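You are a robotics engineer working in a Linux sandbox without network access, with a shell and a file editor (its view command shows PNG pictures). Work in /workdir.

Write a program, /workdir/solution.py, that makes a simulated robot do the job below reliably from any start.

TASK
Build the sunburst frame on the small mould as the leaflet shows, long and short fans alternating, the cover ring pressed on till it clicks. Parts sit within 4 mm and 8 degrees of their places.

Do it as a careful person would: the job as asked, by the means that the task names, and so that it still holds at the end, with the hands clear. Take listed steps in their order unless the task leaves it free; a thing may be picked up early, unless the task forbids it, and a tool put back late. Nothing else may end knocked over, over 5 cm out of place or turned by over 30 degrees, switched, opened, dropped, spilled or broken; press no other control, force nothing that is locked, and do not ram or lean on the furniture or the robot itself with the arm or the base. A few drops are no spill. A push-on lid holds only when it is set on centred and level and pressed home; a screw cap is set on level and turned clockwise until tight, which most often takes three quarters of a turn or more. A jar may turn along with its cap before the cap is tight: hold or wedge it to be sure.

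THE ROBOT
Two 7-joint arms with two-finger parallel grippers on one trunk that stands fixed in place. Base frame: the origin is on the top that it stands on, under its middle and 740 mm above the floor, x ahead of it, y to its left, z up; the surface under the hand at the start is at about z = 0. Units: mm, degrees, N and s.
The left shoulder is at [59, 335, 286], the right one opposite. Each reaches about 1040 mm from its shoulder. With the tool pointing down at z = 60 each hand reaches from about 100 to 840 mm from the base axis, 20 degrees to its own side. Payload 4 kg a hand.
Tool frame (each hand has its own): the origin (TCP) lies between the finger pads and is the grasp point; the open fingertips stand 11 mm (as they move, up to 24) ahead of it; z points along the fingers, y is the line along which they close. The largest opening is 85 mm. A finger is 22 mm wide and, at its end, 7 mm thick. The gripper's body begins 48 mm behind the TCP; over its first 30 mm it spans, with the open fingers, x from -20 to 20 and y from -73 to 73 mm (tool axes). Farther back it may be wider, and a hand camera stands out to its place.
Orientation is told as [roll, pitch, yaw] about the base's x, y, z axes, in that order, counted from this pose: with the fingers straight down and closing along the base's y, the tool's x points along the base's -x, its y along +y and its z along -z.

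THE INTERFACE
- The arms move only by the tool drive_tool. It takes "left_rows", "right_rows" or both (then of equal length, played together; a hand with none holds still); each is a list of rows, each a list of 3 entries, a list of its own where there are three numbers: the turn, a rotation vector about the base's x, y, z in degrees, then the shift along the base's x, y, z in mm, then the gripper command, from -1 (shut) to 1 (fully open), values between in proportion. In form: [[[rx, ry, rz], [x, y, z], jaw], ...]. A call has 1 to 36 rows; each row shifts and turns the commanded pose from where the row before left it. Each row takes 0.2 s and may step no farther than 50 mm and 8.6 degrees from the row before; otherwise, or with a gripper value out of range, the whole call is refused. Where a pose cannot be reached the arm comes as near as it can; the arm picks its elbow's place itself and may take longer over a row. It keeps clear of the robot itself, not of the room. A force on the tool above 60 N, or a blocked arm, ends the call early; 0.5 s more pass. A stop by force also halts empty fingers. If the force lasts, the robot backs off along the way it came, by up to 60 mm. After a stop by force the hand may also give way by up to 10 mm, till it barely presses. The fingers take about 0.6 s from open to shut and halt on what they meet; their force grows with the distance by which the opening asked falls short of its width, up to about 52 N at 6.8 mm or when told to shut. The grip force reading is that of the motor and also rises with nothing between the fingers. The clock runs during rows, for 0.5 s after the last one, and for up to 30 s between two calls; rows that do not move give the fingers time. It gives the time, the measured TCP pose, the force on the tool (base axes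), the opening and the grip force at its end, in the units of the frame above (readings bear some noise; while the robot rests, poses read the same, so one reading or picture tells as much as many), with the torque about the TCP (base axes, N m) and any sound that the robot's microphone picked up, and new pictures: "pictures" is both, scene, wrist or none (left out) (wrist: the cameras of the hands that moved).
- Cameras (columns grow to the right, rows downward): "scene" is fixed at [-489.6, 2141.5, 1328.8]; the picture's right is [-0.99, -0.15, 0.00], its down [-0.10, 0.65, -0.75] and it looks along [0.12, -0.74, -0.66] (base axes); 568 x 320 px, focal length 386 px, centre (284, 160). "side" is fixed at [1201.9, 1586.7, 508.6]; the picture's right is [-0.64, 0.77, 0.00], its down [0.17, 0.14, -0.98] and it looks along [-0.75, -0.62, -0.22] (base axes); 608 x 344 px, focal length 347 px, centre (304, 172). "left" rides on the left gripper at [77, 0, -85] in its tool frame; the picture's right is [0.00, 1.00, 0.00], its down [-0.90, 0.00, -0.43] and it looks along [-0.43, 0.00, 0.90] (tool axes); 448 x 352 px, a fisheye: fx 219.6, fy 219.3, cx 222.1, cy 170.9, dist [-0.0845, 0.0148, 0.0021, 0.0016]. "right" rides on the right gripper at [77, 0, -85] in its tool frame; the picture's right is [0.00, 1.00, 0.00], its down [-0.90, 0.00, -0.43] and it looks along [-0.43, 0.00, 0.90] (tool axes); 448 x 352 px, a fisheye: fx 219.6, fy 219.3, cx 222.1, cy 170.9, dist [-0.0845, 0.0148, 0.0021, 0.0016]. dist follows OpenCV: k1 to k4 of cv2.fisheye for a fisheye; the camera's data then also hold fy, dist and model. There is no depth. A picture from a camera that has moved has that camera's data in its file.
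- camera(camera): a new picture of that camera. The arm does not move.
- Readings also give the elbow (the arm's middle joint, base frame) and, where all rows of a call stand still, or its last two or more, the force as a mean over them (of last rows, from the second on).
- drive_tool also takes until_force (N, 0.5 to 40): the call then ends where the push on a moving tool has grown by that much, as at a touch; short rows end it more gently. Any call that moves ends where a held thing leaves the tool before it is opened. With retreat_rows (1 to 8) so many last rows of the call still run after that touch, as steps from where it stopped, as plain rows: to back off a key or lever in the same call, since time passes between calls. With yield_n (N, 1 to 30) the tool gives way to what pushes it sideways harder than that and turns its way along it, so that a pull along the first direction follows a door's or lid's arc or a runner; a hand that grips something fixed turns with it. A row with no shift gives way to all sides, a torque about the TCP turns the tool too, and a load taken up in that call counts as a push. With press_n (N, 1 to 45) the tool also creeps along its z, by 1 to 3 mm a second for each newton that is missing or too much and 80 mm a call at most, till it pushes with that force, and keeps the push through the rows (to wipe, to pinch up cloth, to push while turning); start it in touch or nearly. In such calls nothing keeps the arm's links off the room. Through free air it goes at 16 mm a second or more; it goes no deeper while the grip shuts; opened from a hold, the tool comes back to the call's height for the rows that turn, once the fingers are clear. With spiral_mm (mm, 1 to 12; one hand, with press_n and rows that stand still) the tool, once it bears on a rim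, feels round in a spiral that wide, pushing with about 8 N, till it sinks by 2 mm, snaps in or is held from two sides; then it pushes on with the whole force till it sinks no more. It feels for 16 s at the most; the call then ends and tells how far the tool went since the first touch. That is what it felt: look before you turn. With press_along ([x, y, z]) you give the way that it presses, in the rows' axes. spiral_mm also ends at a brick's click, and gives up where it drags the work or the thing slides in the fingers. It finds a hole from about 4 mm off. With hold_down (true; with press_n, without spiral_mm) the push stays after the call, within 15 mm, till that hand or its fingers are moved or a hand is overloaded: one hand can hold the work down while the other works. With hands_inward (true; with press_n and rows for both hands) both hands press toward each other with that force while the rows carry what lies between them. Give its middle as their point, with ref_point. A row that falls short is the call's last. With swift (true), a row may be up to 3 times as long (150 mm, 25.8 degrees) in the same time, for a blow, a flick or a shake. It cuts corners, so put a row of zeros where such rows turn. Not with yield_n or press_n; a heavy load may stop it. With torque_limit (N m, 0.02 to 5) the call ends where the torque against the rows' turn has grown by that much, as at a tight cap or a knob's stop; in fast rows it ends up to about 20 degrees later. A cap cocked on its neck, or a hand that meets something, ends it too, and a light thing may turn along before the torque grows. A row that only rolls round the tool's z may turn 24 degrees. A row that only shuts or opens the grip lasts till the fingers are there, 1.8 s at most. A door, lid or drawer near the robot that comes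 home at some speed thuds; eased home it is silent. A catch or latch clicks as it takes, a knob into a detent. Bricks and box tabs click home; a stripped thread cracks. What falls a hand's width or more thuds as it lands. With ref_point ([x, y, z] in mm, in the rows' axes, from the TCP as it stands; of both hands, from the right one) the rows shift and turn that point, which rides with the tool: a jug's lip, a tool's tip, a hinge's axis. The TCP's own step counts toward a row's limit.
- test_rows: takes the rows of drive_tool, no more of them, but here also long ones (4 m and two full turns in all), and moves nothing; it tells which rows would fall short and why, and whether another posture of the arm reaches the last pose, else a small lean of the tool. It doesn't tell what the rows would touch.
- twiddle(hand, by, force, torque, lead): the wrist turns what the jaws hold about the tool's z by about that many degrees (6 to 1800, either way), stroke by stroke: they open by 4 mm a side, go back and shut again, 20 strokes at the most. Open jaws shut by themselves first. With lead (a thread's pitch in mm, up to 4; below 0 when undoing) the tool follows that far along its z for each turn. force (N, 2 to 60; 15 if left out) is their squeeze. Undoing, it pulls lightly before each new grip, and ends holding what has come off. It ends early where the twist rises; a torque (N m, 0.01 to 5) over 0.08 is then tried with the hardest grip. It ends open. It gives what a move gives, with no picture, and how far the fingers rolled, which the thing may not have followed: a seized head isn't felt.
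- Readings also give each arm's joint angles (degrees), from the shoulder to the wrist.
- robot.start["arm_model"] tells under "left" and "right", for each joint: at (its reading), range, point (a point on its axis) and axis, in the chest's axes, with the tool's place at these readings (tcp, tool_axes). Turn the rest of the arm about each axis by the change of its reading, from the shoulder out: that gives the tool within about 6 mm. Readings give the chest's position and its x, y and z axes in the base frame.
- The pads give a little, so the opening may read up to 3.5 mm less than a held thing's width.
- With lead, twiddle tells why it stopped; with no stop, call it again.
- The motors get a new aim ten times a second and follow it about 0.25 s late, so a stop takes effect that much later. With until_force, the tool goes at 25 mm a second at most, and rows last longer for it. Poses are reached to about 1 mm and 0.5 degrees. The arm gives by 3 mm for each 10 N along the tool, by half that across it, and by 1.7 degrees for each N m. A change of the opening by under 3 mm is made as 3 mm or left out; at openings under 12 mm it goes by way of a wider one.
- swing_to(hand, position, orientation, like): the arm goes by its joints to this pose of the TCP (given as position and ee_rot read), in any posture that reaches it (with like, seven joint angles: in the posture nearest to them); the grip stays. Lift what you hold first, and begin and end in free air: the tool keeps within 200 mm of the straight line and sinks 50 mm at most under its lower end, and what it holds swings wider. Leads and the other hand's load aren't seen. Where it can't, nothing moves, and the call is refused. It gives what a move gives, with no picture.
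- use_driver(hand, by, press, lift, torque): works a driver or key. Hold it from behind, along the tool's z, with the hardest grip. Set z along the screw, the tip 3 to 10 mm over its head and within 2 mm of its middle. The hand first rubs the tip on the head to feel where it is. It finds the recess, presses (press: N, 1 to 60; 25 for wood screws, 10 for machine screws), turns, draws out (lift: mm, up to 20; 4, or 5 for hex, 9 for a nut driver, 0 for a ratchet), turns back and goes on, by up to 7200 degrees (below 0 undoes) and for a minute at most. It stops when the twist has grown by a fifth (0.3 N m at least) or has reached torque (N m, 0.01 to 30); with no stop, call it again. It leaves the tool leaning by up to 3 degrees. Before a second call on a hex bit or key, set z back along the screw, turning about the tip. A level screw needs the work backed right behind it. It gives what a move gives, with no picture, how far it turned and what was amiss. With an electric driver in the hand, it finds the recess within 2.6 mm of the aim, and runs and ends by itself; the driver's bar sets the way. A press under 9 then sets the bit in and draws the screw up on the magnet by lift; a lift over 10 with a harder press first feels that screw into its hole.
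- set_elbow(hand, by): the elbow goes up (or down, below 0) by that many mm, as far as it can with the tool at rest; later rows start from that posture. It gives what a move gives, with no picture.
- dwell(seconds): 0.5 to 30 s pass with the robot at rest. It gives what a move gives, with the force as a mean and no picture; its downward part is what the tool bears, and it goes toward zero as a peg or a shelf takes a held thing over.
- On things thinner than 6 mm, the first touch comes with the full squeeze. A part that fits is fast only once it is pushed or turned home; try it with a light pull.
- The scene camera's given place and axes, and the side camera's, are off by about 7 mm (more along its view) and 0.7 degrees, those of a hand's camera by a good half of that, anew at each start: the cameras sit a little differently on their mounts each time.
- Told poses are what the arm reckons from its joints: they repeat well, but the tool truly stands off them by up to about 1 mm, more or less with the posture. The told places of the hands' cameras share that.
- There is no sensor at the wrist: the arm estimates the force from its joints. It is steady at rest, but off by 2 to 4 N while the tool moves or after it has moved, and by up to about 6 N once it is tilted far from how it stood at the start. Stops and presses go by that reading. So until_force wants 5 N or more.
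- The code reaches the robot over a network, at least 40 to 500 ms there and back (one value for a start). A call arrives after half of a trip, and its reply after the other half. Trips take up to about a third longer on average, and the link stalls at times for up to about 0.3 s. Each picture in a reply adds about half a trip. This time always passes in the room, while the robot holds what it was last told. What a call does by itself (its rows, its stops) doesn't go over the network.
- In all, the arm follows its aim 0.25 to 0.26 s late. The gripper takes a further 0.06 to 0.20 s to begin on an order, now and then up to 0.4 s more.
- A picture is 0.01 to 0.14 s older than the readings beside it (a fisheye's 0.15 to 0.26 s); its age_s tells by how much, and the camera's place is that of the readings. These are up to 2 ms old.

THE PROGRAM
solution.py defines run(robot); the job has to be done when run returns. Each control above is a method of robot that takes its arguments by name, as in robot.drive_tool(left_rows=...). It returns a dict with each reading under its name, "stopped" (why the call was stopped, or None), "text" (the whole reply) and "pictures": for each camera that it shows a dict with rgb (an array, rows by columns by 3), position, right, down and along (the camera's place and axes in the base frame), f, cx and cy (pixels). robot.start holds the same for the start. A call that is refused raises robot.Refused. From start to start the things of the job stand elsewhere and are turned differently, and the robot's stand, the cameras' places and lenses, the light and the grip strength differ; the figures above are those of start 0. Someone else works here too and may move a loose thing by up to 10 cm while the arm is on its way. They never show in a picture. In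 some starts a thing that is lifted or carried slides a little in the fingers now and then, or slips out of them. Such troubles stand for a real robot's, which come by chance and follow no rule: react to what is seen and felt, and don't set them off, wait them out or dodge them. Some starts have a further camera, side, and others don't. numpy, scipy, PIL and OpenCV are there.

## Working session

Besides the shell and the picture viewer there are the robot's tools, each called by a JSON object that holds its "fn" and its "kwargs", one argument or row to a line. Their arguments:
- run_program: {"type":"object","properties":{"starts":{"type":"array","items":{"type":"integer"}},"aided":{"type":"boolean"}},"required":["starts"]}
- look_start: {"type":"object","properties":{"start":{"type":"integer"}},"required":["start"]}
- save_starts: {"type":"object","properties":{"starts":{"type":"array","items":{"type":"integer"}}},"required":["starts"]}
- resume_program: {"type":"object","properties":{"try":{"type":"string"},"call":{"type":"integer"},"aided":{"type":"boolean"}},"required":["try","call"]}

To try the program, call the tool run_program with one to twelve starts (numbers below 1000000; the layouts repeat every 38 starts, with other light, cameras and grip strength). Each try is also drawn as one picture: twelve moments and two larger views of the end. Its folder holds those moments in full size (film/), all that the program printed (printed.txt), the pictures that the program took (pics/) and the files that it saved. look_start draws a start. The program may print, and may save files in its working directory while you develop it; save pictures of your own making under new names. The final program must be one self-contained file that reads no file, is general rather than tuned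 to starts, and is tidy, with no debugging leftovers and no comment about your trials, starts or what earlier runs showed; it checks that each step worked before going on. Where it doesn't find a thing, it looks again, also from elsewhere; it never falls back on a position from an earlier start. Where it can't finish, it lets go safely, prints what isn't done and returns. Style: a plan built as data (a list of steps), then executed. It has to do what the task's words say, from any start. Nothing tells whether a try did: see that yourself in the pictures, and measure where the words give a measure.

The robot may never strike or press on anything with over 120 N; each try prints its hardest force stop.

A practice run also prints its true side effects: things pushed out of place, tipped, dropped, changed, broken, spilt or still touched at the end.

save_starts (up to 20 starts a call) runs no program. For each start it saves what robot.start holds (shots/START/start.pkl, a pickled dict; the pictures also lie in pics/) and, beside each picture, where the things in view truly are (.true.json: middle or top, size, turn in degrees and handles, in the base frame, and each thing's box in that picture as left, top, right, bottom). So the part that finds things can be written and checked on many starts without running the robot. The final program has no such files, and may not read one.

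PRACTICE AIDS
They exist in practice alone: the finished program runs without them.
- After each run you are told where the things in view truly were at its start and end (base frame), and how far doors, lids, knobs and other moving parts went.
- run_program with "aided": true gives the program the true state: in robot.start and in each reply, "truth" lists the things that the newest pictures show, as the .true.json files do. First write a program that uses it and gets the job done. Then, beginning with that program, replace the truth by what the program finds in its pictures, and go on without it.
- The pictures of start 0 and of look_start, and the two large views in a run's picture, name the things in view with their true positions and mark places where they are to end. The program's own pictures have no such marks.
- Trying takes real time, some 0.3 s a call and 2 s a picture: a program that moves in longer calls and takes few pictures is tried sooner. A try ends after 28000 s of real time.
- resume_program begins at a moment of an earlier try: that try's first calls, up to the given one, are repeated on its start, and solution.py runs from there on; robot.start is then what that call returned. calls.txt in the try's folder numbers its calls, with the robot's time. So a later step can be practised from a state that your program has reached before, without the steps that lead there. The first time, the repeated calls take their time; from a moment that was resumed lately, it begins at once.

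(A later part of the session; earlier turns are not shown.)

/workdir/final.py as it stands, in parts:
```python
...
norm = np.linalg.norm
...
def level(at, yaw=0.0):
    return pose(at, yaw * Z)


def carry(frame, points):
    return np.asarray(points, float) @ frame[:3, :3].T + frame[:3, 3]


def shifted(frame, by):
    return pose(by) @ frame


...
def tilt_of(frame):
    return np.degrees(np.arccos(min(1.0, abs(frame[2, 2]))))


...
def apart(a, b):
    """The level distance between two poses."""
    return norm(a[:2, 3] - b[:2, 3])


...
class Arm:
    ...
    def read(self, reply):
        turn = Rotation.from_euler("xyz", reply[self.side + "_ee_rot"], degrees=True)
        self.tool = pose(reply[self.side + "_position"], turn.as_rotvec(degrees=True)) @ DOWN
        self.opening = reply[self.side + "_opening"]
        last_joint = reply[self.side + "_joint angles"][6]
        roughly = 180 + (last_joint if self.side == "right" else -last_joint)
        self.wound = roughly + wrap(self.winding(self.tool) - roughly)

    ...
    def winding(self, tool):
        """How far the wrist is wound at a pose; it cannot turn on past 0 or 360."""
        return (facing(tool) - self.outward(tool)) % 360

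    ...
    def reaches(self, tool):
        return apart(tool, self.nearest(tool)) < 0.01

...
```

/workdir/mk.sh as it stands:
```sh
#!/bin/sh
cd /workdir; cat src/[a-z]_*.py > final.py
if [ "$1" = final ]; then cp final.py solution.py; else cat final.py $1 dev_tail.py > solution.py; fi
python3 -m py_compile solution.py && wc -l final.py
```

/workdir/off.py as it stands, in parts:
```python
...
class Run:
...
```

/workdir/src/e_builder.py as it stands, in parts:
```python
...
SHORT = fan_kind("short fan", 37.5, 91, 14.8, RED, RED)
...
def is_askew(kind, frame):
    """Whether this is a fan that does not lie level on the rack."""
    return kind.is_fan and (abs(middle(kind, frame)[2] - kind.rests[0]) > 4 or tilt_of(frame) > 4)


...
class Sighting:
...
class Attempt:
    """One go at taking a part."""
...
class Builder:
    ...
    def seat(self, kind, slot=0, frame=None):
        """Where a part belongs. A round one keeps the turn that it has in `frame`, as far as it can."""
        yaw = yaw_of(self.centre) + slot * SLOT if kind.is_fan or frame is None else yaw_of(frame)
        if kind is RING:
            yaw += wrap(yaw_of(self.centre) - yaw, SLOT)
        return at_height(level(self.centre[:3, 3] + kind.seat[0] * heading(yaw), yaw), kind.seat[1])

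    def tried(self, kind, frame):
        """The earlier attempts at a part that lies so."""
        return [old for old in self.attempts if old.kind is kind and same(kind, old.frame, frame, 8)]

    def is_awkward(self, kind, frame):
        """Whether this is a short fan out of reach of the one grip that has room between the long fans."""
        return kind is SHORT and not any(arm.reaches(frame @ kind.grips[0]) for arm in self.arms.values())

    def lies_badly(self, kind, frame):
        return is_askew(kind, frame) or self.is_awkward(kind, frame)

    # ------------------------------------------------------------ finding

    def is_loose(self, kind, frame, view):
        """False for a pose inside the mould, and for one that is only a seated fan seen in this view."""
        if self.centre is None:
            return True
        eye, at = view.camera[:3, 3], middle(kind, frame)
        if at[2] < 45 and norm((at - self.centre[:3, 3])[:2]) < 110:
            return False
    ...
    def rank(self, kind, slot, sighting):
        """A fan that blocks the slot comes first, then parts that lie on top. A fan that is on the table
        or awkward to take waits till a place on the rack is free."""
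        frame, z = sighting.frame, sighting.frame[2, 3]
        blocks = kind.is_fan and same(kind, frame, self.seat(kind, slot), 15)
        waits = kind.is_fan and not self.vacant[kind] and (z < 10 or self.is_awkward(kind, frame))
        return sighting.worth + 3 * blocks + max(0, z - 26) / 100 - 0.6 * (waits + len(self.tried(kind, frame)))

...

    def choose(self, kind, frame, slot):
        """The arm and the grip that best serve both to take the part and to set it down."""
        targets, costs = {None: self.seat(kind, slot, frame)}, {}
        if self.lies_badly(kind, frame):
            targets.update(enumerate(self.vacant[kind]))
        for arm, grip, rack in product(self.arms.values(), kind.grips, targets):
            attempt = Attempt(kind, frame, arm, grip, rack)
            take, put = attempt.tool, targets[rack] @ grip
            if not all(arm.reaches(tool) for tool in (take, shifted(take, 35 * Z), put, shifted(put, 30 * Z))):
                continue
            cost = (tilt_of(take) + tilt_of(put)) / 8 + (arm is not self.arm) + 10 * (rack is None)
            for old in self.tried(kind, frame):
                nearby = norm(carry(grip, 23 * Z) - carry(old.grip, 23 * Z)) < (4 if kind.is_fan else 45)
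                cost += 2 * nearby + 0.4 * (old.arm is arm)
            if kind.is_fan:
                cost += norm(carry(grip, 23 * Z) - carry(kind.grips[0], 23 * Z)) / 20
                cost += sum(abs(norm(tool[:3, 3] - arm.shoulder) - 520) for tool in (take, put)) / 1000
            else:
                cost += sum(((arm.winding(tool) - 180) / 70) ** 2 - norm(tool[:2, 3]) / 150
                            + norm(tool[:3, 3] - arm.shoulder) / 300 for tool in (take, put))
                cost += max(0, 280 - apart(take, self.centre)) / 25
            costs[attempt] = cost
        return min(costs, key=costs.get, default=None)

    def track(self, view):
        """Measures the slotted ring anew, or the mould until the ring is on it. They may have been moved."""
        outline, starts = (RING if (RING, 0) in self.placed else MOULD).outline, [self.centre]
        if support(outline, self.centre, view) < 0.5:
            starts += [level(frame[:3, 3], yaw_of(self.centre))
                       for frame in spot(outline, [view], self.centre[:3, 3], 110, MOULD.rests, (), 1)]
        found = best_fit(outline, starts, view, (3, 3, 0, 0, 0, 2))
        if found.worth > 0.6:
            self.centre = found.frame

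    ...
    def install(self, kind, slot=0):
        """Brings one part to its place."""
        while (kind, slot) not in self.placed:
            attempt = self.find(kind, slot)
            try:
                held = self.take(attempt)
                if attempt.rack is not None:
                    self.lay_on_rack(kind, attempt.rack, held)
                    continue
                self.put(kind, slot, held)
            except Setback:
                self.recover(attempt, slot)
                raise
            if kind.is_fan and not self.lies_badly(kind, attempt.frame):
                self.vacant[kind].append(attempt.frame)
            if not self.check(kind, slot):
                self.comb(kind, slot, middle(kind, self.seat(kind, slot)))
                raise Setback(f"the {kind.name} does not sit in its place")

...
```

```bash
cd /workdir && grep '^mount' runs/026_start224/log.txt; awk '/^put /{n=$2" "$4} /until_force=6/{h=$3; p=$6$7$8} /measure track slotted/{t=$5" "$6" "$8} /measure in_hand/{ih=$0; sub(/.*\] d/,"",ih)} /measure sits/{if(n){s=$0; sub(/.*\] d/,"",s); print n,h,t,"inhand",ih,"| sits",s; n=""}}' runs/026_start224/log.txt | cut -c1-170; sed -n '587,620p;918,945p' runs/026_start224/log.txt | grep measure | cut -c1-135
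```

```text
mount left [-0.93  0.15 -0.59] [-0.459  0.499  0.121] [555.6 -20.2 57.0 y0.0 t0.0] 0.94 0.94 0.81 0.88 0.93 0.85
mount right [ 1.22  0.09 -1.73] [ 0.222 -0.007  0.052] [555.3 -21.1 57.0 y0.0 t0.0] 0.65 0.92 0.89 0.91 0.98 0.97
hoop [-0.3 r  inhand  [ 0.  -0.6 -3.5] [-0.2 -0.3 -0. ] sup 0.73 | sits  [-0.2 -1.3  1.3] [ 0.  0. -0.] sup 0.98
slotted 0 r  inhand  [ 0.  -0.5 -0.2] [-0.4  0.1  0.2] sup 0.89 | sits  [ 0.5 -0.6  0.5] [ 0.   0.  -0.4] sup 0.96
long 0 l [556.7 -19.7 y89.8 inhand  [ 0.  -0.1  0. ] [0.  0.1 0. ] sup 0.92 | sits  [ 0.2  0.5 -0.2] [0.  0.  0.8] sup 0.93
long 2 l [556.3 -20.3 y90.2 inhand  [0.4 0.1 0. ] [ 0.1 -0.2 -0. ] sup 0.92 | sits  [-0.7  0.4  0.7] [0.  0.  0.1] sup 0.94
long 4 l [556.1 -20.4 y90.5 inhand  [0.5 0.1 0. ] [ 0.3 -0.  -0. ] sup 0.92 | sits  [ 0.9 -0.2 -0.5] [ 0.   0.  -0.4] sup 0.94
long 6 l [556.2 -20.9 y90.7 inhand  [ 1.6  0.  -0.1] [ 0.2 -0.  -0. ] sup 0.89 | sits  [ 1.6 -1.   0.1] [ 0.   0.  -0.9] sup 0.91
long 8 l [556.4 -21.1 y90.7 inhand  [1.5 0.1 0.1] [-0.2  0.1 -0. ] sup 0.92 | sits  [ 1.7 -0.9  0.5] [ 0.  0. -1.] sup 0.94
long 10 l [556.6 -20.8 y90.9 inhand  [1.9 0.  0.2] [-0.3  0.1  0. ] sup 0.92 | sits  [ 1.7 -0.4  1. ] [ 0.   0.  -0.4] sup 0.96
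long 12 l [556.6 -21.0 y90.4 inhand  [ 1.3 -0.1 -0. ] [-0.1 -0.1  0. ] sup 0.89 | sits  [ 1.  -0.  -0.5] [ 0.   0.  -0.4] sup 0.94
long 14 l [556.5 -20.9 y89.8 inhand  [ 0.3 -0.1  0.1] [-0.1 -0.   0.1] sup 0.90 | sits  [ 0.6  0.6 -0.8] [0.  0.  1.2] sup 0.80
short 1 l [556.6 -20.7 y89.7 inhand  [ 0.7  0.  -0. ] [ 0.  -0.1  0. ] sup 0.81 | sits  [ 0.6 -0.4 -0.2] [0.  0.  2.2] sup 0.80
short 3 l [556.6 -20.8 y89.9 inhand  [-0.4 -0.   0.2] [-0.1 -0.1  0. ] sup 0.62 | sits  [-0.3 -0.1 -0.7] [0. 0. 2.] sup 0.70
short 5 l [556.0 -21.0 y90.5 inhand  [-1.  0.  0.] [-0.1 -0.  -0. ] sup 0.31 | sits  [-0.8  0.  -0.2] [0.  0.  0.7] sup 0.70
short 7 l [556.2 -20.9 y91.6 inhand  [0.3 0.  0. ] [-0.1  0.2 -0. ] sup 0.29 | sits  [ 2.1 -0.5  0.1] [ 0.  0. -1.] sup 0.66
short 9 l [556.4 -21.3 y91.6 inhand  [0.5 0.  0.2] [-0.   0.1  0. ] sup 0.85 | sits  [ 0.7 -1.1  0.7] [0.  0.  0.8] sup 0.88
short 11 l [556.6 -20.9 y91.2 inhand  [1.  0.1 0. ] [ 0.1 -0.1  0. ] sup 0.78 | sits  [ 0.6 -0.6  0.9] [ 0.   0.  -0.5] sup 0.94
short 13 l [556.6 -21.2 y90.7 inhand  [-0.5 -0.   0.2] [-0.1  0.2 -0.1] sup 0.92 | sits  [ 0.7 -0.8  0.5] [0.  0.  0.6] sup 0.86
short 15 l [556.7 -20.9 y90.2 inhand  [-0.5 -0.  -0. ] [ 0.2 -0.3 -0. ] sup 0.85 | sits  [ 0.3 -0.4  0.2] [ 0.   0.  -0.2] sup 0.66
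long 10 l [556.5 -21.3 y90.3 inhand  [1.3 0.1 0.2] [0.1 0.  0. ] sup 0.88 | sits  [1.4 0.3 0.9] [0.  0.  0.4] sup 0.96
short 7 l [556.2 -20.8 y91.4 inhand  [0.1 0.  0. ] [ 0.2 -0.2  0. ] sup 0.49 | sits  [-0.1 -1.5 -0. ] [0.  0.  0.4] sup 0.83
long 2 l [556.8 -20.0 y90.8 inhand  [-0.3  0.1 -0. ] [-0.  -0.1 -0.1] sup 0.87 | sits  [-1.1 -0.7  0.5] [ 0.   0.  -0.5] sup 0.96
long 4 l [556.2 -20.2 y91.1 inhand  [ 0.1  0.1 -0. ] [-0.  0. -0.] sup 0.89 | sits  [ 0.  -1.3 -0.2] [ 0.   0.  -1.2] sup 0.95
long 10 l [556.0 -21.1 y90.6 inhand  [2.3 0.  0.1] [-0.   0.1  0. ] sup 0.92 | sits  [ 2.2 -0.6  0.6] [0. 0. 0.] sup 0.96
cover 0 r [595.0 77.0 y90.9 inhand  [ 0.7 -0.8 -0. ] [-0.  0. -0.] sup 0.90 | sits  [ 1.  -0.8  0.8] [ 0.  0. -0.] sup 0.98
   measure track slotted ring [556.9 -21.4 57.0 y90.3 t0.0] d [-0.4 -0.2  0. ] [0.  0.  0.1] sup 0.96
   measure track slotted ring [556.5 -20.6 57.0 y90.1 t0.0] d [0.7 0.4 0. ] [ 0.   0.  -0.2] sup 0.97
   measure track slotted ring [556.0 -21.1 57.0 y90.3 t0.0] d [-0.5  0.5  0. ] [0.  0.  0.2] sup 0.98
   measure track slotted ring [556.5 -21.3 57.0 y90.3 t0.0] d [-0.2 -0.5  0. ] [ 0.  0. -0.] sup 0.97
   measure sits long fan [523.5 -55.0 66.8 y-135.5 t0.0] d [ 1.9 -0.5 -1.2] [ 0.   0.  -0.7] sup 0.00 0.85 0.91 0.91
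   measure sits long fan [604.0 -20.7 66.3 y0.4 t0.0] d [ 2.1  0.4 -1.7] [0.  0.  0.1] sup 0.93 0.86 0.00 0.91
   measure sits short fan [514.5 -38.3 66.3 y-156.1 t0.0] d [ 0.1  0.3 -1.7] [0.  0.  1.1] sup 0.00 0.89 0.66 0.70
   measure sits long fan [523.0 12.1 66.5 y135.0 t0.0] d [ 2.  -0.4 -1.5] [ 0.   0.  -0.3] sup 0.93 0.94 0.86 0.00
   measure sits short fan [600.2 -38.8 67.4 y-21.2 t0.0] d [ 1.8  1.1 -0.6] [0. 0. 1.] sup 0.88 0.91 0.00 0.83
   measure sits long fan [557.0 -69.5 66.0 y-89.9 t0.0] d [ 3.  0. -2.] [ 0.   0.  -0.2] sup 0.91 0.00 0.96 0.91
   measure sits long fan [589.6 12.8 66.5 y45.0 t0.0] d [ 2.2  0.2 -1.5] [ 0.   0.  -0.3] sup 0.94 0.80 0.00 0.85
   measure sits short fan [538.0 21.9 66.5 y112.3 t0.0] d [ 1.6 -0.  -1.5] [ 0.   0.  -0.5] sup 0.86 0.73 0.86 0.00
   measure sits short fan [538.2 -66.2 66.1 y-110.8 t0.0] d [ 3.2  1.2 -1.9] [0.  0.  1.4] sup 0.90 0.00 0.91 0.88
   measure sits long fan [556.1 26.1 66.5 y90.1 t0.0] d [ 2.  -0.  -1.5] [ 0.   0.  -0.2] sup 0.94 0.94 0.88 0.00
   measure sits long fan [508.8 -21.6 66.2 y179.7 t0.0] d [ 2.4 -0.4 -1.8] [ 0.   0.  -0.5] sup 0.00 0.86 0.96 0.88
   measure sits short fan [600.4 -3.0 66.4 y23.4 t0.0] d [ 2.2  0.3 -1.6] [0.  0.  0.6] sup 0.86 0.91 0.00 0.86
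   measure sits long fan [591.0 -55.2 67.1 y-43.8 t0.0] d [ 3.1  1.  -0.9] [0.  0.  0.9] sup 0.83 0.00 0.79 0.96
   measure sits short fan [514.2 -4.7 67.1 y157.3 t0.0] d [ 0.1  0.3 -0.9] [ 0.   0.  -0.5] sup 0.00 0.93 0.63 0.96
   measure sits short fan [574.8 -64.6 66.9 y-65.3 t0.0] d [ 1.7  1.6 -1.1] [0. 0. 2.] sup 0.94 0.00 0.86 0.83
   measure sits short fan [574.5 22.1 66.0 y67.7 t0.0] d [ 1.7 -0.3 -2. ] [ 0.   0.  -0.1] sup 0.86 0.83 0.86 0.00
   measure track slotted ring [556.4 -21.1 57.0 y90.4 t0.0] d [-0.  -0.4  0. ] [ 0.   0.  -0.1] sup 0.97
   measure track slotted ring [556.4 -20.6 57.0 y90.5 t0.0] d [0.6 0.  0. ] [0.  0.  0.1] sup 0.97
   measure track slotted ring [555.9 -20.6 57.0 y90.5 t0.0] d [-0.1  0.4  0. ] [ 0.  0. -0.] sup 0.98
   measure track slotted ring [556.2 -21.0 57.0 y90.5 t0.0] d [-0.4 -0.2  0. ] [0. 0. 0.] sup 0.97
   measure sits long fan [523.8 -54.5 67.5 y-135.2 t0.0] d [ 1.2 -0.3 -0.5] [ 0.   0.  -0.7] sup 0.75 0.93 0.88 0.94
   measure sits long fan [603.5 -20.0 66.8 y-0.2 t0.0] d [ 2.  -0.1 -1.2] [ 0.   0.  -0.7] sup 0.83 0.88 0.00 0.91
   measure sits short fan [514.8 -38.1 66.9 y-156.1 t0.0] d [-0.6  0.3 -1.1] [0.  0.  0.9] sup 0.00 0.94 0.59 0.83
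   measure sits long fan [523.5 11.0 66.7 y134.6 t0.0] d [ 0.4 -0.8 -1.3] [ 0.   0.  -0.9] sup 0.91 0.94 0.94 0.88
   measure sits short fan [600.3 -38.4 67.4 y-21.6 t0.0] d [ 2.1  0.7 -0.6] [0.  0.  0.4] sup 0.83 0.88 0.00 0.83
   measure sits long fan [556.8 -68.5 67.0 y-89.6 t0.0] d [ 2.2  0.1 -1. ] [ 0.   0.  -0.1] sup 0.96 0.00 0.96 0.94
   measure sits long fan [588.6 12.9 67.2 y44.4 t0.0] d [ 1.6 -0.5 -0.8] [ 0.   0.  -1.1] sup 0.86 0.91 0.00 0.85
   measure sits short fan [538.4 21.2 67.8 y112.3 t0.0] d [ 0.5 -0.8 -0.2] [ 0.   0.  -0.7] sup 0.91 0.83 0.83 0.00
   measure sits short fan [539.2 -63.3 66.7 y-111.2 t0.0] d [ 0.3  0.7 -1.3] [0.  0.  0.8] sup 0.86 0.00 0.88 0.85
   measure sits long fan [555.7 25.9 67.1 y89.7 t0.0] d [ 1.6 -0.8 -0.9] [ 0.   0.  -0.8] sup 0.96 0.91 0.88 0.00
   measure sits long fan [510.3 -20.9 66.5 y-179.9 t0.0] d [ 0.6 -0.9 -1.5] [ 0.   0.  -0.4] sup 0.00 0.94 0.94 0.91
   measure sits short fan [599.4 -1.9 67.5 y22.1 t0.0] d [ 2.  -0.  -0.5] [ 0.   0.  -0.9] sup 0.87 0.91 0.00 0.91
   measure sits long fan [590.3 -54.9 67.1 y-44.5 t0.0] d [ 2.8 -0.4 -0.9] [ 0.   0.  -0.1] sup 0.85 0.00 0.80 0.96
   measure sits short fan [514.4 -4.1 67.0 y157.7 t0.0] d [-0.2 -0.3 -1. ] [ 0.   0.  -0.3] sup 0.00 0.88 0.83 0.93
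```

```bash
cd /workdir && cat > t34.py <<'E'
import glob,re,sys,numpy as np
rows=[]
num=lambda s:np.array(s.split(),float)
for d in sorted(sum((glob.glob(f'runs/{int(n):03d}_*') for n in sys.argv[1:]),[])):
    cur=None; recs={}; insp=0; audit={}
    for l in open(d+'/log.txt'):
        m=re.match(r'take (\w+) fan \[(\S+) (\S+) (\S+) y',l)
        if m: take=[float(m[i]) for i in (2,3,4)]
        m=re.match(r'put (\w+) fan (\d+)',l)
        if m: cur=dict(run=d[-3:],long=m[1]=='long',slot=int(m[2]),take=take)
        if l.startswith('inspect'): insp+=1; cur=None
        m=re.match(r'  #\d+ t\d+ ([lr]) n\d+ until_force=6',l)
        if m and cur: cur['arm']=m[1]
        m=re.match(r'   measure track slotted ring \[(\S+) (\S+) \S+ y(\S+)',l)
        if m: ring=[float(m[i]) for i in(1,2,3)]
        m=re.match(r'   measure (in_hand|sits) \w+ fan \[(\S+) (\S+) \S+ y(\S+) t\S+ d \[(.*?)\] \[(.*?)\] sup (\S+)',l)
        if m and cur:
            if m[1]=='in_hand': cur['ih']=num(m[5]); cur['sup']=float(m[7])
            elif 'ih' in cur: cur['sit']=num(m[5]); rows.append(cur); recs[cur['slot']]=cur; cur=None
        elif m and insp==1:
            slot=int(round((float(m[4])-ring[2])/22.5))%16
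            if slot in recs and 'aud' not in recs[slot]: recs[slot]['aud']=num(m[5])
rows=[r for r in rows if 'aud' in r and abs(r['aud'][0])<6 and abs(r['sit'][0])<6]
if __name__=='__main__':
  for lg in (1,0):
    for lo,hi in ((0,.55),(.55,.75),(.75,1.1)):
        R=[r for r in rows if r['long']==lg and lo<=r['sup']<hi]
        if len(R)<5: continue
        a=np.array([[r['ih'][0],r['sit'][0],r['aud'][0],r['aud'][2],r['take'][2]] for r in R])
        print('long' if lg else 'short',lo,len(R),'mean',a.mean(0).round(2),'sd',a.std(0).round(2),'corr ih-sit,ih-aud',np.corrcoef(a.T)[0,1:3].round(2),'slope',np.polyfit(a[:,0],a[:,2],1).round(2),'res',np.std(a[:,2]-np.polyval(np.polyfit(a[:,0],a[:,2],1),a[:,0])).round(2),'max',a[:,2].max(),a[:,2].min())
  for run in sorted({r['run'] for r in rows}):
    a=np.array([[r['ih'][0],r['sit'][0],r['aud'][0],r['aud'][2]] for r in rows if r['run']==run]); print(run,a.mean(0).round(1),a[:,2].max(),end=' | ')
E
python3 t34.py 19 20 21 26
```

```text
long 0 12 mean [-0.42 -1.12  0.18 -1.37 20.58] sd [0.66 0.94 0.76 0.38 0.46] corr ih-sit,ih-aud [0.71 0.63] slope [0.73 0.48] res 0.59 max 1.5 -0.9
long 0.55 34 mean [ 1.000e-02 -2.700e-01  6.100e-01 -1.040e+00  2.076e+01] sd [0.78 0.92 0.81 0.68 0.68] corr ih-sit,ih-aud [0.73 0.46] slope [0.47 0.6 ] res 0.72 max 2.1 -0.8
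long 0.75 336 mean [-0.05 -0.43  0.35 -0.95 20.71] sd [0.73 0.9  0.96 0.63 0.61] corr ih-sit,ih-aud [0.68 0.51] slope [0.66 0.38] res 0.83 max 3.1 -1.8
short 0 16 mean [ 0.16 -0.44  0.14 -0.66 21.04] sd [0.92 1.01 1.16 0.65 0.32] corr ih-sit,ih-aud [-0.23 -0.38] slope [-0.49  0.21] res 1.07 max 3.2 -1.4
short 0.55 88 mean [ 0.39 -0.75 -0.11 -0.74 20.83] sd [0.92 0.75 0.95 0.7  0.69] corr ih-sit,ih-aud [-0.28 -0.21] slope [-0.22 -0.03] res 0.93 max 1.8 -2.0
short 0.75 269 mean [ 0.04 -0.53 -0.03 -0.74 20.86] sd [0.94 0.83 0.9  0.68 0.47] corr ih-sit,ih-aud [-0.29 -0.23] slope [-0.22 -0.02] res 0.88 max 2.5 -2.3
152 [ 0.2  0.1  0.8 -0.4] 2.0 | 153 [-0.2 -0.7  0.3 -1.4] 1.1 | 154 [-0.1 -1.1 -0.1 -0.9] 1.3 | 155 [ 0.2 -0.2  0.4 -0.3] 1.7 | 156 [-0.2 -0.8  0.  -0.9] 2.1 | 157 [-0.3 -0.8 -0.1 -1.3] 1.8 | 158 [-0.1 -0.6  0.1 -0.9] 1.5 | 159 [ 0.2 -0.2  0.3 -0.5] 1.9 | 160 [ 0.1 -0.4  0.6 -1.5] 1.6 | 161 [-0.1 -0.7 -0.2 -0.9] 1.8 | 162 [ 0.2 -1.2 -0.3 -1.1] 1.2 | 163 [-0.1 -0.6  0.2 -1. ] 1.4 | 164 [ 0.3  0.1  0.6 -0.6] 1.5 | 165 [-0.  -0.8 -0.  -0.9] 1.0 | 166 [ 0.6  0.2  0.7 -0.7] 2.4 | 167 [-0.  -0.8  0.5 -1.1] 1.8 | 168 [-0.3 -0.8 -0.3 -0.5] 1.0 | 169 [-0.5 -0.8 -0.5 -0.5] 1.3 | 170 [ 0.3  0.3  0.5 -0.5] 1.3 | 171 [ 0.1 -0.5  0.5 -1.2] 1.7 | 172 [ 0.  -0.4  0.2 -0.7] 1.6 | 173 [-0.2 -1.  -0.8 -0.3] 0.9 | 174 [-0.1 -0.8  0.2 -1.5] 2.1 | 175 [ 0.3  0.3  0.9 -0.9] 1.7 | 176 [-0.3 -1.1 -0.4 -0.8] 1.1 | 177 [ 0.4 -0.3  0.4 -0.6] 2.2 | 178 [-0.5 -1.2 -0.4 -1.2] 0.9 | 179 [ 0.2 -0.4  0.6 -1.2] 1.9 | 180 [ 0.2  0.   0.7 -1.3] 2.7 | 181 [ 0.3  0.2  0.5 -0.4] 1.6 | 182 [ 0.  -0.6  0.4 -1.2] 1.8 | 183 [ 0.3  0.2  1.5 -1.4] 3.1 | 184 [ 0.1 -0.4 -0.2 -0.2] 1.0 | 185 [-0.2 -0.5  0.2 -0.9] 2.1 | 186 [ 0.  -0.8 -0.4 -0.2] 1.0 | 187 [-0.1 -1.  -0.2 -1.2] 1.3 | 194 [-0.4 -1.  -0.5 -0.6] 0.4 |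 197 [-0.1 -0.6 -0.2 -0.6] 1.3 | 200 [ 0.4 -0.6 -0.4  0.2] 1.2 | 203 [-0.1 -0.7  0.4 -1.3] 1.7 | 216 [ 0.  -0.   0.8 -1.1] 2.5 | 217 [-0.1 -0.4 -0.1 -0.5] 1.0 | 218 [ 0.2 -0.7 -0.5 -0.3] 1.0 | 219 [ 0.3 -0.3  0.2 -0.8] 2.4 | 221 [-0.5 -1.4 -0.9 -1. ] 0.4 | 223 [ 0.5 -0.7  0.3 -1.7] 2.0 | 224 [ 0.5  0.7  1.9 -1.5] 3.2 | 256 [-0.4 -0.6 -0.4 -0.7] 0.5 | 
```

```bash
cd /workdir && cat > t35.py <<'E'
from t34 import *
np.set_printoptions(suppress=True,linewidth=160)
R=[r for r in rows if r['run'] not in('180','218','256')]
for slot in range(16):
    a=np.array([[r['ih'][0],r['sit'][0],r['aud'][0],r['aud'][1],r['arm']=='r'] for r in R if r['slot']==slot]); print(slot,len(a),a.mean(0).round(2),a.std(0).round(2))
for lg in (1,0):
  for x in range(330,760,84):
    a=np.array([[r['ih'][0],r['sit'][0],r['aud'][0],r['take'][2]] for r in R if r['long']==lg and x<=r['take'][0]<x+84]); 
    if len(a): print(lg,x,len(a),a.mean(0).round(2),a.std(0).round(2))
for lg in (1,0):
    a=np.array([[r['take'][2],r['ih'][0],r['sit'][0],r['aud'][0]] for r in R if r['long']==lg and 18<r['take'][2]<24]); print(np.corrcoef(a.T)[0].round(2))
E
python3 t35.py 19 20 21 26; grep -A22 'measure far long fan' runs/026_start224/log.txt | grep 'measure far long\|measure find\|^put\|in_hand\|until_force=8\| n2 .*op 11' | cut -c1-135 | head -60
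```

```text
0 45 [ 0.04 -0.28  0.38 -0.44  0.02] [0.33 0.49 0.89 0.99 0.15]
1 45 [ 0.17 -0.48  0.02 -0.61  0.  ] [0.82 0.52 0.82 0.88 0.  ]
2 45 [ 0.12 -0.72  0.56 -0.61  0.02] [0.55 0.81 0.91 1.   0.15]
3 45 [-0.12 -0.42 -0.13 -0.49  0.  ] [1.02 0.7  0.81 0.92 0.  ]
4 45 [ 0.06 -0.15  0.18 -0.56  0.  ] [0.84 1.03 1.08 1.1  0.  ]
5 45 [ 0.06 -0.57 -0.12 -0.42  0.  ] [0.97 0.92 1.   1.1  0.  ]
6 45 [-0.09 -0.4   0.36 -0.45  0.  ] [0.88 1.   0.94 1.13 0.  ]
7 45 [ 0.37 -0.74 -0.18 -0.31  0.  ] [1.01 1.07 1.12 1.02 0.  ]
8 45 [-0.26 -0.88  0.23 -0.24  0.  ] [0.92 1.02 0.97 1.17 0.  ]
9 45 [ 0.27 -0.71 -0.26 -0.17  0.  ] [0.74 0.95 0.95 0.77 0.  ]
10 45 [-0.09 -0.66  0.42 -0.11  0.  ] [0.9  1.03 1.01 1.14 0.  ]
11 45 [ 0.21 -1.   -0.16 -0.07  0.  ] [0.88 0.83 0.94 0.65 0.  ]
12 45 [-0.14 -0.19  0.49 -0.14  0.  ] [0.71 0.89 0.92 1.09 0.  ]
13 45 [-0.   -0.45  0.26  0.04  0.  ] [1.03 0.64 0.79 0.57 0.  ]
14 45 [ 0.03 -0.29  0.43 -0.08  0.  ] [0.55 0.64 0.77 0.93 0.  ]
15 45 [-0.08 -0.24  0.34 -0.16  0.  ] [0.9  0.54 0.69 0.5  0.  ]
1 330 13 [ 0.02 -0.35  0.57 21.07] [0.54 0.53 0.84 0.78]
1 414 90 [-0.07 -0.31  0.38 20.77] [0.71 0.83 0.86 0.59]
1 498 90 [-0.15 -0.59  0.44 20.76] [0.89 1.1  1.   0.58]
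1 582 90 [ 0.06 -0.46  0.43 20.69] [0.56 0.86 0.98 0.58]
1 666 77 [-0.02 -0.45  0.23 20.52] [0.81 0.86 0.92 0.65]
0 330 6 [-0.12 -0.48  0.1  20.95] [1.14 1.04 1.08 0.35]
0 414 76 [ 0.29 -0.76 -0.22 20.99] [0.92 0.78 0.86 0.47]
0 498 111 [ 0.08 -0.54  0.07 20.95] [0.94 0.8  0.87 0.43]
0 582 90 [ 0.14 -0.61 -0.07 20.84] [0.96 0.92 1.   0.32]
0 666 77 [-0.04 -0.42  0.05 20.57] [0.89 0.71 0.92 0.75]
[1.   0.17 0.15 0.09]
[ 1.   -0.02  0.04  0.02]
   measure far long fan [601.6 160.1 20.1 y90.4 t0.0] d [ 0.2 -0.7 -1.1] [0.  0.  0.1] sup 0.97
   measure find long fan [601.5 160.0 20.7 y90.3 t0.0] d [-0.   0.1  0.6] [ 0.  0. -0.] sup 0.97 0.96
  #88 t177 l n9 until_force=8 [601.7, 202.1, 35.1] [0.0, 0.0, 90.5] Fz 2.2 op 24.0  
  #89 t178 l n2 [601.6, 202.2, 35.4] [-0.1, 0.0, 90.0] Fz 2.6 op 11.5  
put long fan 0 [42.2 0.0 13.4 y179.7 t0.1]
   measure in_hand long fan [557.0 24.8 97.9 y89.9 t0.0] d [ 0.  -0.1  0. ] [0.  0.1 0. ] sup 0.92
  #93 t183 l n2 [556.4, 67.5, 109.2] [-0.1, -0.1, 89.6] Fz 1.7 op 11.5  
   measure far long fan [643.6 160.0 19.8 y90.3 t0.0] d [-0.3  0.4 -1.1] [0.  0.  0.1] sup 0.97
   measure find long fan [643.4 160.0 20.1 y90.3 t0.0] d [-0.   0.1  0.3] [ 0.  0. -0.] sup 0.97 0.93
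  #105 t200 l n9 until_force=8 [642.9, 202.6, 34.5] [-0.1, 0.0, 90.2] Fz 2.2 op 24.5  
  #106 t201 l n2 [643.0, 202.6, 34.8] [-0.1, -0.1, 90.2] Fz 2.5 op 11.5  
put long fan 2 [42.6 0.0 12.7 y179.9 t0.1]
   measure in_hand long fan [524.1 12.4 97.8 y134.7 t0.0] d [0.4 0.1 0. ] [ 0.1 -0.2 -0. ] sup 0.92
  #110 t207 l n2 [493.6, 41.8, 108.6] [-0.2, 0.1, 135.1] Fz 0.7 op 11.5  
   measure far long fan [685.4 160.1 19.8 y90.3 t0.0] d [-0.1  0.6  0.1] [ 0.  0. -0.] sup 0.97
   measure find long fan [684.8 160.0 20.3 y90.0 t0.0] d [-0.1  0.3  0.5] [ 0.   0.  -0.3] sup 0.97 0.94
  #122 t223 l n9 until_force=8 [684.7, 202.9, 34.6] [-0.1, -0.1, 89.9] Fz 3.0 op 24.5  
  #123 t225 l n2 [684.8, 202.9, 34.7] [-0.1, -0.1, 89.9] Fz 3.2 op 11.5  
put long fan 4 [42.9 0.0 12.6 y179.9 t0.1]
   measure in_hand long fan [509.9 -20.7 97.6 y179.9 t0.0] d [0.5 0.1 0. ] [ 0.3 -0.  -0. ] sup 0.92
  #127 t231 l n2 [467.8, -20.6, 108.7] [-0.4, -0.1, 179.8] Fz 1.0 op 11.5  
   measure far long fan [727.2 160.1 20.4 y90.2 t0.0] d [-0.1  0.4  0.4] [ 0.   0.  -0.1] sup 0.97
   measure find long fan [727.1 160.1 20.2 y90.2 t0.0] d [ 0.   0.1 -0.2] [ 0.   0.  -0.1] sup 0.97 0.96
  #139 t248 l n9 until_force=8 [727.3, 202.6, 35.0] [0.1, 0.0, 90.4] Fz 2.5 op 23.5  
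  #140 t250 l n2 [727.4, 202.7, 35.2] [0.1, 0.0, 89.9] Fz 2.6 op 11.5  
put long fan 6 [42.6 0.0 13.2 y179.7 t0.1]
   measure in_hand long fan [523.3 -54.4 98.0 y-134.6 t0.0] d [ 1.6  0.  -0.1] [ 0.2 -0.  -0. ] sup 0.89
  #144 t257 l n2 [493.6, -83.0, 109.2] [-0.2, 0.0, -134.9] Fz 1.9 op 11.5  
   measure far long fan [559.5 160.2 20.6 y90.3 t0.0] d [ 0.3 -0.1 -0.5] [0.  0.  0.1] sup 0.97
   measure find long fan [559.3 160.1 21.2 y90.3 t0.0] d [-0.   0.2  0.6] [ 0.   0.  -0.1] sup 0.97 0.96
  #156 t276 l n9 until_force=8 [559.0, 203.3, 35.9] [0.2, 0.3, 90.1] Fz 1.5 op 24.5  
  #157 t277 l n2 [559.0, 203.3, 35.8] [0.1, 0.3, 90.1] Fz 1.5 op 11.5  
put long fan 8 [43.1 0.0 14.0 y179.8 t0.3]
   measure in_hand long fan [556.6 -67.4 97.4 y-89.2 t0.0] d [1.5 0.1 0.1] [-0.2  0.1 -0. ] sup 0.92
  #161 t285 l n2 [556.7, -109.2, 109.2] [0.3, 0.2, -90.0] Fz 1.5 op 11.5  
   measure far long fan [517.7 160.0 20.5 y90.4 t0.0] d [ 0.  -0.3 -0.2] [0. 0. 0.] sup 0.95
   measure find long fan [517.7 160.0 21.4 y90.4 t0.0] d [-0.   0.   0.8] [0.  0.  0.1] sup 0.95 0.96
  #173 t305 l n9 until_force=8 [517.8, 191.7, 35.8] [-0.2, 0.1, 90.7] Fz 1.3 op 24.5  
  #174 t306 l n2 [517.8, 191.6, 35.7] [-0.1, 0.1, 90.7] Fz 1.3 op 11.5  
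put long fan 10 [31.6 0.0 13.8 y-179.7 t0.1]
   measure in_hand long fan [590.9 -55.0 98.3 y-44.5 t0.0] d [1.9 0.  0.2] [-0.3  0.1  0. ] sup 0.92
  #178 t316 l n2 [612.4, -75.5, 109.1] [0.2, 0.0, -44.2] Fz 0.4 op 11.5  
   measure far long fan [475.4 159.9 20.3 y90.5 t0.0] d [ 0.1  0.  -0.2] [0.  0.  0.1] sup 0.95
   measure find long fan [475.5 159.9 20.8 y90.5 t0.0] d [ 0.  -0.1  0.6] [0. 0. 0.] sup 0.95 0.96
  #190 t336 l n9 until_force=8 [475.5, 202.7, 36.2] [-0.1, 0.0, 90.4] Fz 1.4 op 24.5  
  #191 t338 l n2 [475.5, 202.7, 36.1] [-0.1, 0.0, 90.4] Fz 1.5 op 11.5  
put long fan 12 [42.8 0.0 14.1 y179.9 t0.1]
   measure in_hand long fan [602.6 -20.9 98.6 y1.1 t0.0] d [ 1.3 -0.1 -0. ] [-0.1 -0.1  0. ] sup 0.89
  #195 t344 l n2 [644.2, -20.0, 109.9] [0.0, 0.1, 0.2] Fz 2.2 op 11.5  
   measure far long fan [433.5 160.2 20.0 y90.3 t0.0] d [ 0.6 -0.4 -0.8] [ 0.   0.  -0.1] sup 0.97
   measure find long fan [433.4 160.2 21.0 y90.4 t0.0] d [-0.   0.1  1. ] [0. 0. 0.] sup 0.97 0.96
  #207 t361 l n9 until_force=8 [432.9, 202.5, 35.5] [0.1, 0.0, 90.6] Fz 2.6 op 23.5  
  #208 t362 l n2 [432.9, 202.4, 35.6] [0.1, 0.0, 90.5] Fz 2.7 op 11.5  
put long fan 14 [42.2 0.0 13.6 y-179.9 t0.1]
   measure in_hand long fan [590.0 11.7 98.1 y45.6 t0.0] d [ 0.3 -0.1  0.1] [-0.1 -0.   0.1] sup 0.90
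  #212 t368 l n2 [618.9, 41.6, 109.2] [0.2, 0.0, 45.2] Fz 1.4 op 11.5  
   measure far long fan [596.6 -60.8 32.4 y-43.9 t15.5] d [-0.5 -0.   0.6] [-0.  -0.2 -0.4] sup 0.97
   measure find long fan [590.0 -54.5 68.6 y-43.9 t0.0] d [-0.   0.1 -0. ] [ 0.  0. -0.] sup 0.96 0.91 0.71 0.95
  #389 t661 l n9 until_force=8 [612.1, -76.4, 85.3] [0.2, 0.1, -44.1] Fz 2.6 op 18.7  
   measure far long fan [475.1 159.3 20.3 y90.5 t0.0] d [-0.6  0.5 -0.5] [0. 0. 0.] sup 0.97
```

```bash
cd /workdir && grep -n '\*\* ' runs/026_start256/log.txt | cut -c1-120; n=$(grep -n 'setback the short fan did not go' runs/026_start256/log.txt | head -1 | cut -d: -f1); sed -n "$((n-22)),$((n+3))p" runs/026_start256/log.txt | cut -c1-150; grep -B1 'not seated' runs/026_start256/log.txt | grep measure | cut -c1-150;  n=$(grep -n 'setback the short fan did not go' runs/026_start256/log.txt | tail -1 | cut -d: -f1); sed -n "$((n-22)),$((n+3))p" runs/026_start256/log.txt | cut -c1-150
```

```text
76:  ** setback the hoop was not where it had been seen
386:  ** setback the short fan did not go into its place
428:  ** setback fans have shifted
508:  ** setback the short fan did not go into its place
  #231 t403 l n6 [323.7, 362.3, 70.7] [-0.1, -0.1, 135.0] Fz 1.6 op 23.7  
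  #232 camera {'camera': 'left'}
   measure find short fan [342.8 343.5 21.4 y135.1 t0.0] d [-0.1  0.3  0.9] [0. 0. 0.] sup 0.95 0.96
take short fan [342.8 343.5 21.4 y135.1 t0.0] [26.5 0.0 15.2 y180.0 t0.0] None
  #233 t404 l n2 [323.6, 362.2, 69.4] [-0.1, -0.2, 135.0] Fz 1.4 op 23.7  
  #234 t406 l n9 until_force=8 [324.0, 362.2, 36.5] [0.1, 0.3, 135.0] Fz 1.0 op 23.7  
  #235 t408 l n2 [324.0, 362.2, 36.5] [0.1, 0.3, 135.0] Fz 1.0 op 12.0  
  #236 t409 l n4 [323.7, 362.1, 48.3] [0.1, 0.3, 135.0] Fz 0.8 op 11.6  
put short fan 1 [26.5 0.0 14.6 y179.9 t0.3]
  #237 t413 l n16 [408.4, 52.0, 111.9] [0.1, 0.3, 158.8] Fz 1.5 op 11.6  
  #238 camera {'camera': 'left'}
   measure track slotted ring [475.8 25.4 57.0 y136.4 t0.0] d [0.  0.3 0. ] [0. 0. 0.] sup 0.92
   measure in_hand short fan [432.9 42.4 97.3 y158.9 t0.0] d [ 0.2  0.  -0.1] [ 0. -0. -0.] sup 0.83
  #239 t414 l n2 [409.3, 52.8, 110.8] [0.1, 0.3, 157.8] Fz 2.0 op 11.6  
  #240 t416 l n11 until_force=6 [409.3, 52.8, 99.4] [0.1, 0.3, 157.8] Fz 2.6 op 11.6 stopped in row 7 (left hand): the force on the tool changed by as
  #241 t417 l n2 [408.8, 53.0, 112.6] [0.1, 0.3, 157.8] Fz 2.6 op 11.6  
  #242 camera {'camera': 'left'}
   measure track slotted ring [475.9 25.3 57.0 y136.4 t0.0] d [-0.2  0.   0. ] [0. 0. 0.] sup 0.89
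   measure in_hand short fan [433.3 42.9 98.0 y157.9 t0.0] d [ 0.1  0.1 -0.1] [ 0. -0.  0.] sup 0.83
  #243 t418 l n2 [409.0, 52.2, 110.2] [0.1, 0.3, 157.8] Fz 2.4 op 11.6  
  #244 t420 l n11 until_force=6 [409.1, 52.2, 99.3] [0.1, 0.3, 157.8] Fz 2.8 op 11.6 stopped in row 7 (left hand): the force on the tool changed by as
  #245 t421 l n2 [409.6, 52.5, 112.6] [0.1, 0.3, 157.8] Fz 1.6 op 11.6  
  ** setback the short fan did not go into its place
  !! put Setback('the short fan did not go into its place')
lay_down short fan [324.0 362.2 36.6 y-44.9 t0.0] 80
  #246 t425 l n19 [324.2, 361.9, 147.6] [0.2, 0.1, 135.2] Fz 1.4 op 11.6  
   measure sits hoop [479.0 28.1 51.2 y135.2 t0.0] d [-0.2 -3.2 -2.8] [ 0.  0. -0.] sup 0.37 0.41 0.40
   measure sits short fan [433.7 39.6 72.2 y158.4 t0.0] d [-0.7  1.3  4.2] [ 0.   0.  -0.5] sup 0.00 0.07 0.10
   measure sits long fan [439.1 -11.5 66.8 y-134.6 t0.0] d [ 6.5 -1.8 -1.2] [ 0.   0.  -0.9] sup 0.00 0.61 0.76 0.83
   measure sits short fan [434.6 41.9 69.7 y158.0 t0.0] d [-0.6  0.5  1.7] [0.  0.  0.1] sup 0.00 0.03 0.09
  #299 t532 l n6 [324.9, 361.4, 70.5] [-0.2, 0.0, 135.5] Fz 1.5 op 24.4  
  #300 camera {'camera': 'left'}
   measure find short fan [342.6 342.8 21.5 y135.2 t0.0] d [-0.   0.5  1.4] [ 0.   0.  -0.1] sup 0.97 0.96
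take short fan [342.6 342.8 21.5 y135.2 t0.0] [26.5 0.0 15.2 y180.0 t0.0] None
  #301 t534 l n2 [324.0, 361.2, 69.5] [0.2, -0.1, 135.0] Fz 2.1 op 24.4  
  #302 t536 l n9 until_force=8 [323.9, 361.5, 35.9] [0.2, -0.1, 135.0] Fz 2.0 op 24.4  
  #303 t537 l n2 [323.8, 361.4, 35.9] [0.2, -0.2, 135.5] Fz 2.2 op 11.6  
  #304 t539 l n4 [324.1, 361.3, 48.4] [0.2, -0.1, 135.5] Fz 1.3 op 11.6  
put short fan 1 [26.5 0.0 13.8 y-179.7 t0.3]
  #305 t542 l n16 [408.3, 51.8, 111.6] [0.1, -0.1, 158.0] Fz 1.2 op 11.6  
  #306 camera {'camera': 'left'}
   measure track slotted ring [475.8 25.4 57.0 y135.4 t0.0] d [-0.3 -0.2  0. ] [0. 0. 0.] sup 0.90
   measure in_hand short fan [432.3 42.0 97.7 y157.7 t0.0] d [0.6 0.1 0. ] [ 0.1 -0.1 -0. ] sup 0.59
  #307 t544 l n2 [409.4, 52.6, 109.8] [0.1, -0.1, 158.0] Fz 1.0 op 11.6  
  #308 t546 l n11 until_force=6 [409.7, 52.4, 99.4] [0.1, -0.1, 158.0] Fz 2.2 op 11.6 stopped in row 7 (left hand): the force on the tool changed by a
  #309 t547 l n2 [408.9, 53.1, 111.5] [0.1, -0.1, 158.0] Fz 0.9 op 11.6  
  #310 camera {'camera': 'left'}
   measure track slotted ring [476.2 25.4 57.0 y135.3 t0.0] d [-0.2 -0.3  0. ] [ 0.  0. -0.] sup 0.93
   measure in_hand short fan [433.2 43.2 97.5 y157.7 t0.0] d [ 0.2  0.1 -0. ] [ 0.1 -0.1  0. ] sup 0.83
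  #311 t548 l n2 [409.1, 52.7, 110.0] [0.1, -0.1, 158.0] Fz 1.0 op 11.6  
  #312 t550 l n11 until_force=6 [409.7, 52.2, 99.5] [0.1, 0.2, 158.0] Fz 1.5 op 11.6 stopped in row 7 (left hand): the force on the tool changed by as
  #313 t551 l n2 [408.9, 53.2, 111.7] [0.6, -0.5, 158.0] Fz 1.3 op 11.6  
  ** setback the short fan did not go into its place
  !! put Setback('the short fan did not go into its place')
lay_down short fan [323.8 361.5 36.6 y-44.8 t0.0] 80
  #314 t555 l n19 [323.1, 361.9, 146.6] [0.0, 0.0, 135.4] Fz 2.1 op 11.6  
```

```bash
cd /workdir && python3 - <<'E'
p='src/e_builder.py'; s=open(p).read()
def rep(a,b):
    global s
    assert s.count(a)==1,(s.count(a),a)
    s=s.replace(a,b)
rep(s[s.index('    def is_awkward(self'):s.index('    # ------------------------------------------------------------ finding')],'')
rep('''        or awkward to take waits till a place on the rack is free."""''','''        or hard to reach waits till a place on the rack is free."""''')
rep("        waits = kind.is_fan and not self.vacant[kind] and (z < 10 or self.is_awkward(kind, frame))\n",
'''        handy = any(arm.reaches(shifted(frame @ grip, 35 * Z)) for arm in self.arms.values() for grip in kind.grips[:1])
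        waits = kind.is_fan and not self.vacant[kind] and (z < 10 or not handy)
''')
rep(s[s.index('    def choose(self'):s.index('    def track(self')],'''    def choose(self, kind, frame, slot):
        """The arm and the grip that best serve both to take the part and to set it down."""
        targets, costs = {None: self.seat(kind, slot, frame)}, {}
        if is_askew(kind, frame) or kind is SHORT and all(old.rack is None for old in self.attempts):
            targets.update(enumerate(self.vacant[kind]))
        for arm, grip, rack in product(self.arms.values(), kind.grips, targets):
            attempt = Attempt(kind, frame, arm, grip, rack)
            take, put = attempt.tool, targets[rack] @ grip
            if all(arm.reaches(tool) for tool in (take, shifted(take, 35 * Z), put, shifted(put, 30 * Z))):
                costs[attempt] = self.cost(attempt, take, put)
        return min(costs, key=costs.get, default=None)

    def cost(self, attempt, take, put):
        """What speaks against an attempt: a lean, a change of arms, an uneasy posture, a grip tried in vain.
        Between the long fans there is room for a short one's first grip only."""
        kind, arm, tip = attempt.kind, attempt.arm, carry(attempt.grip, 23 * Z)
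        cost = (tilt_of(take) + tilt_of(put)) / 8 + (arm is not self.arm)
        for old in self.tried(kind, attempt.frame):
            cost += 2 * (norm(tip - carry(old.grip, 23 * Z)) < (4 if kind.is_fan else 45)) + 0.4 * (old.arm is arm)
        if not kind.is_fan:
            return cost + max(0, 280 - apart(take, self.centre)) / 25 + sum(
                ((arm.winding(tool) - 180) / 70) ** 2 - norm(tool[:2, 3]) / 150 + norm(tool[:3, 3] - arm.shoulder) / 300
                for tool in (take, put))
        inward = carry(kind.grips[0], 23 * Z)[0] - tip[0]
        cost += inward / 20 + sum(abs(norm(tool[:3, 3] - arm.shoulder) - 520) for tool in (take, put)) / 1000
        if attempt.rack is not None:
            return cost + 3
        cramped = kind is SHORT and attempt.grip is not kind.grips[0]
        return cost + 13 * is_askew(kind, attempt.frame) + cramped * (4 + 2 * inward)

''')
rep("if kind.is_fan and not self.lies_badly(kind, attempt.frame):\n                self.vacant","if kind.is_fan and not is_askew(kind, attempt.frame) and attempt.grip is kind.grips[0]:\n                self.vacant")
open(p,'w').write(s)
E
./mk.sh; cat > t33.py <<'E'
from off import *
import time
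class R: pass
def show(a): return a and f"{a.arm.side[0]} {carry(a.grip,23*Z)[0]:.1f}/{tilt_of(a.grip):.0f} rack={a.rack}"
r=Run(21,180); rob=R(); rob.start=r.rep[0][2]; b=Builder(rob)
b.centre=level((477,24.5,57),135.3)
fs=[level((372.6-29.7*i,373.3-29.9*i,21),135) for i in range(8)]
for i,f in enumerate(fs):
    b.vacant[SHORT]=[]; a0=b.choose(SHORT,f,2*i+1); rk=b.rank(SHORT,1,Sighting(f,1))
    b.vacant[SHORT]=[fs[0]]; a=b.choose(SHORT,f,2*i+1)
    print(i,rk,show(a0),'|',show(a),'|',show(b.choose(SHORT,fs[0],2*i+1)))
b.centre=level((556,-20,57),90)
fs=[level((727-42*i,300,21),90) for i in range(8)]
for n in (0,3,7):
  b.vacant[SHORT]=fs[:n]; t=time.time()
  print(n,[show(b.choose(SHORT,fs[n],2*i+1)) for i in range(8)],(time.time()-t)/8)
  print(n,[show(b.choose(SHORT,fs[0],2*i+1)) for i in range(8)])
E
python3 t33.py
```

```text
1154 final.py
0 1.0 l 37.5/0 rack=None | l 37.5/0 rack=None | l 37.5/0 rack=None
1 1.0 l 37.5/8 rack=None | l 32.0/0 rack=0 | l 37.5/0 rack=None
2 0.4 l 37.5/16 rack=None | l 32.0/8 rack=0 | l 37.5/0 rack=None
3 0.4 l 37.5/16 rack=None | l 37.5/16 rack=0 | l 37.5/0 rack=None
4 0.4 l 37.4/24 rack=None | l 32.0/16 rack=0 | l 37.5/0 rack=None
5 0.4 l 37.4/24 rack=None | l 37.4/24 rack=0 | l 37.5/0 rack=None
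6 0.4 l 37.4/24 rack=None | l 37.4/24 rack=0 | l 37.5/0 rack=None
7 0.4 l 37.4/24 rack=None | l 26.5/16 rack=0 | l 37.5/0 rack=None
0 ['l 37.5/0 rack=None', 'l 37.5/0 rack=None', 'l 37.5/0 rack=None', 'l 37.5/0 rack=None', 'l 37.5/0 rack=None', 'l 37.5/0 rack=None', 'l 37.5/0 rack=None', 'l 37.5/0 rack=None'] 0.006756097078323364
0 ['l 37.5/0 rack=None', 'l 37.5/0 rack=None', 'l 37.5/0 rack=None', 'l 37.5/0 rack=None', 'l 37.5/0 rack=None', 'l 37.5/0 rack=None', 'l 37.5/0 rack=None', 'l 37.5/0 rack=None']
3 ['l 37.5/0 rack=None', 'l 37.5/0 rack=None', 'l 37.5/0 rack=None', 'l 37.5/0 rack=None', 'l 37.5/0 rack=None', 'l 37.5/0 rack=None', 'l 37.5/0 rack=None', 'l 37.5/0 rack=None'] 0.027228713035583496
3 ['l 37.5/0 rack=None', 'l 37.5/0 rack=None', 'l 37.5/0 rack=None', 'l 37.5/0 rack=None', 'l 37.5/0 rack=None', 'l 37.5/0 rack=None', 'l 37.5/0 rack=None', 'l 37.5/0 rack=None']
7 ['l 37.5/0 rack=None', 'l 37.5/0 rack=None', 'l 37.5/0 rack=None', 'l 37.5/0 rack=None', 'l 37.5/0 rack=None', 'l 37.5/0 rack=None', 'l 37.5/0 rack=None', 'l 37.5/0 rack=None'] 0.059498757123947144
7 ['l 37.5/0 rack=None', 'l 37.5/0 rack=None', 'l 37.5/0 rack=None', 'l 37.5/0 rack=None', 'l 37.5/0 rack=None', 'l 37.5/0 rack=None', 'l 37.5/0 rack=None', 'l 37.5/0 rack=None']
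```

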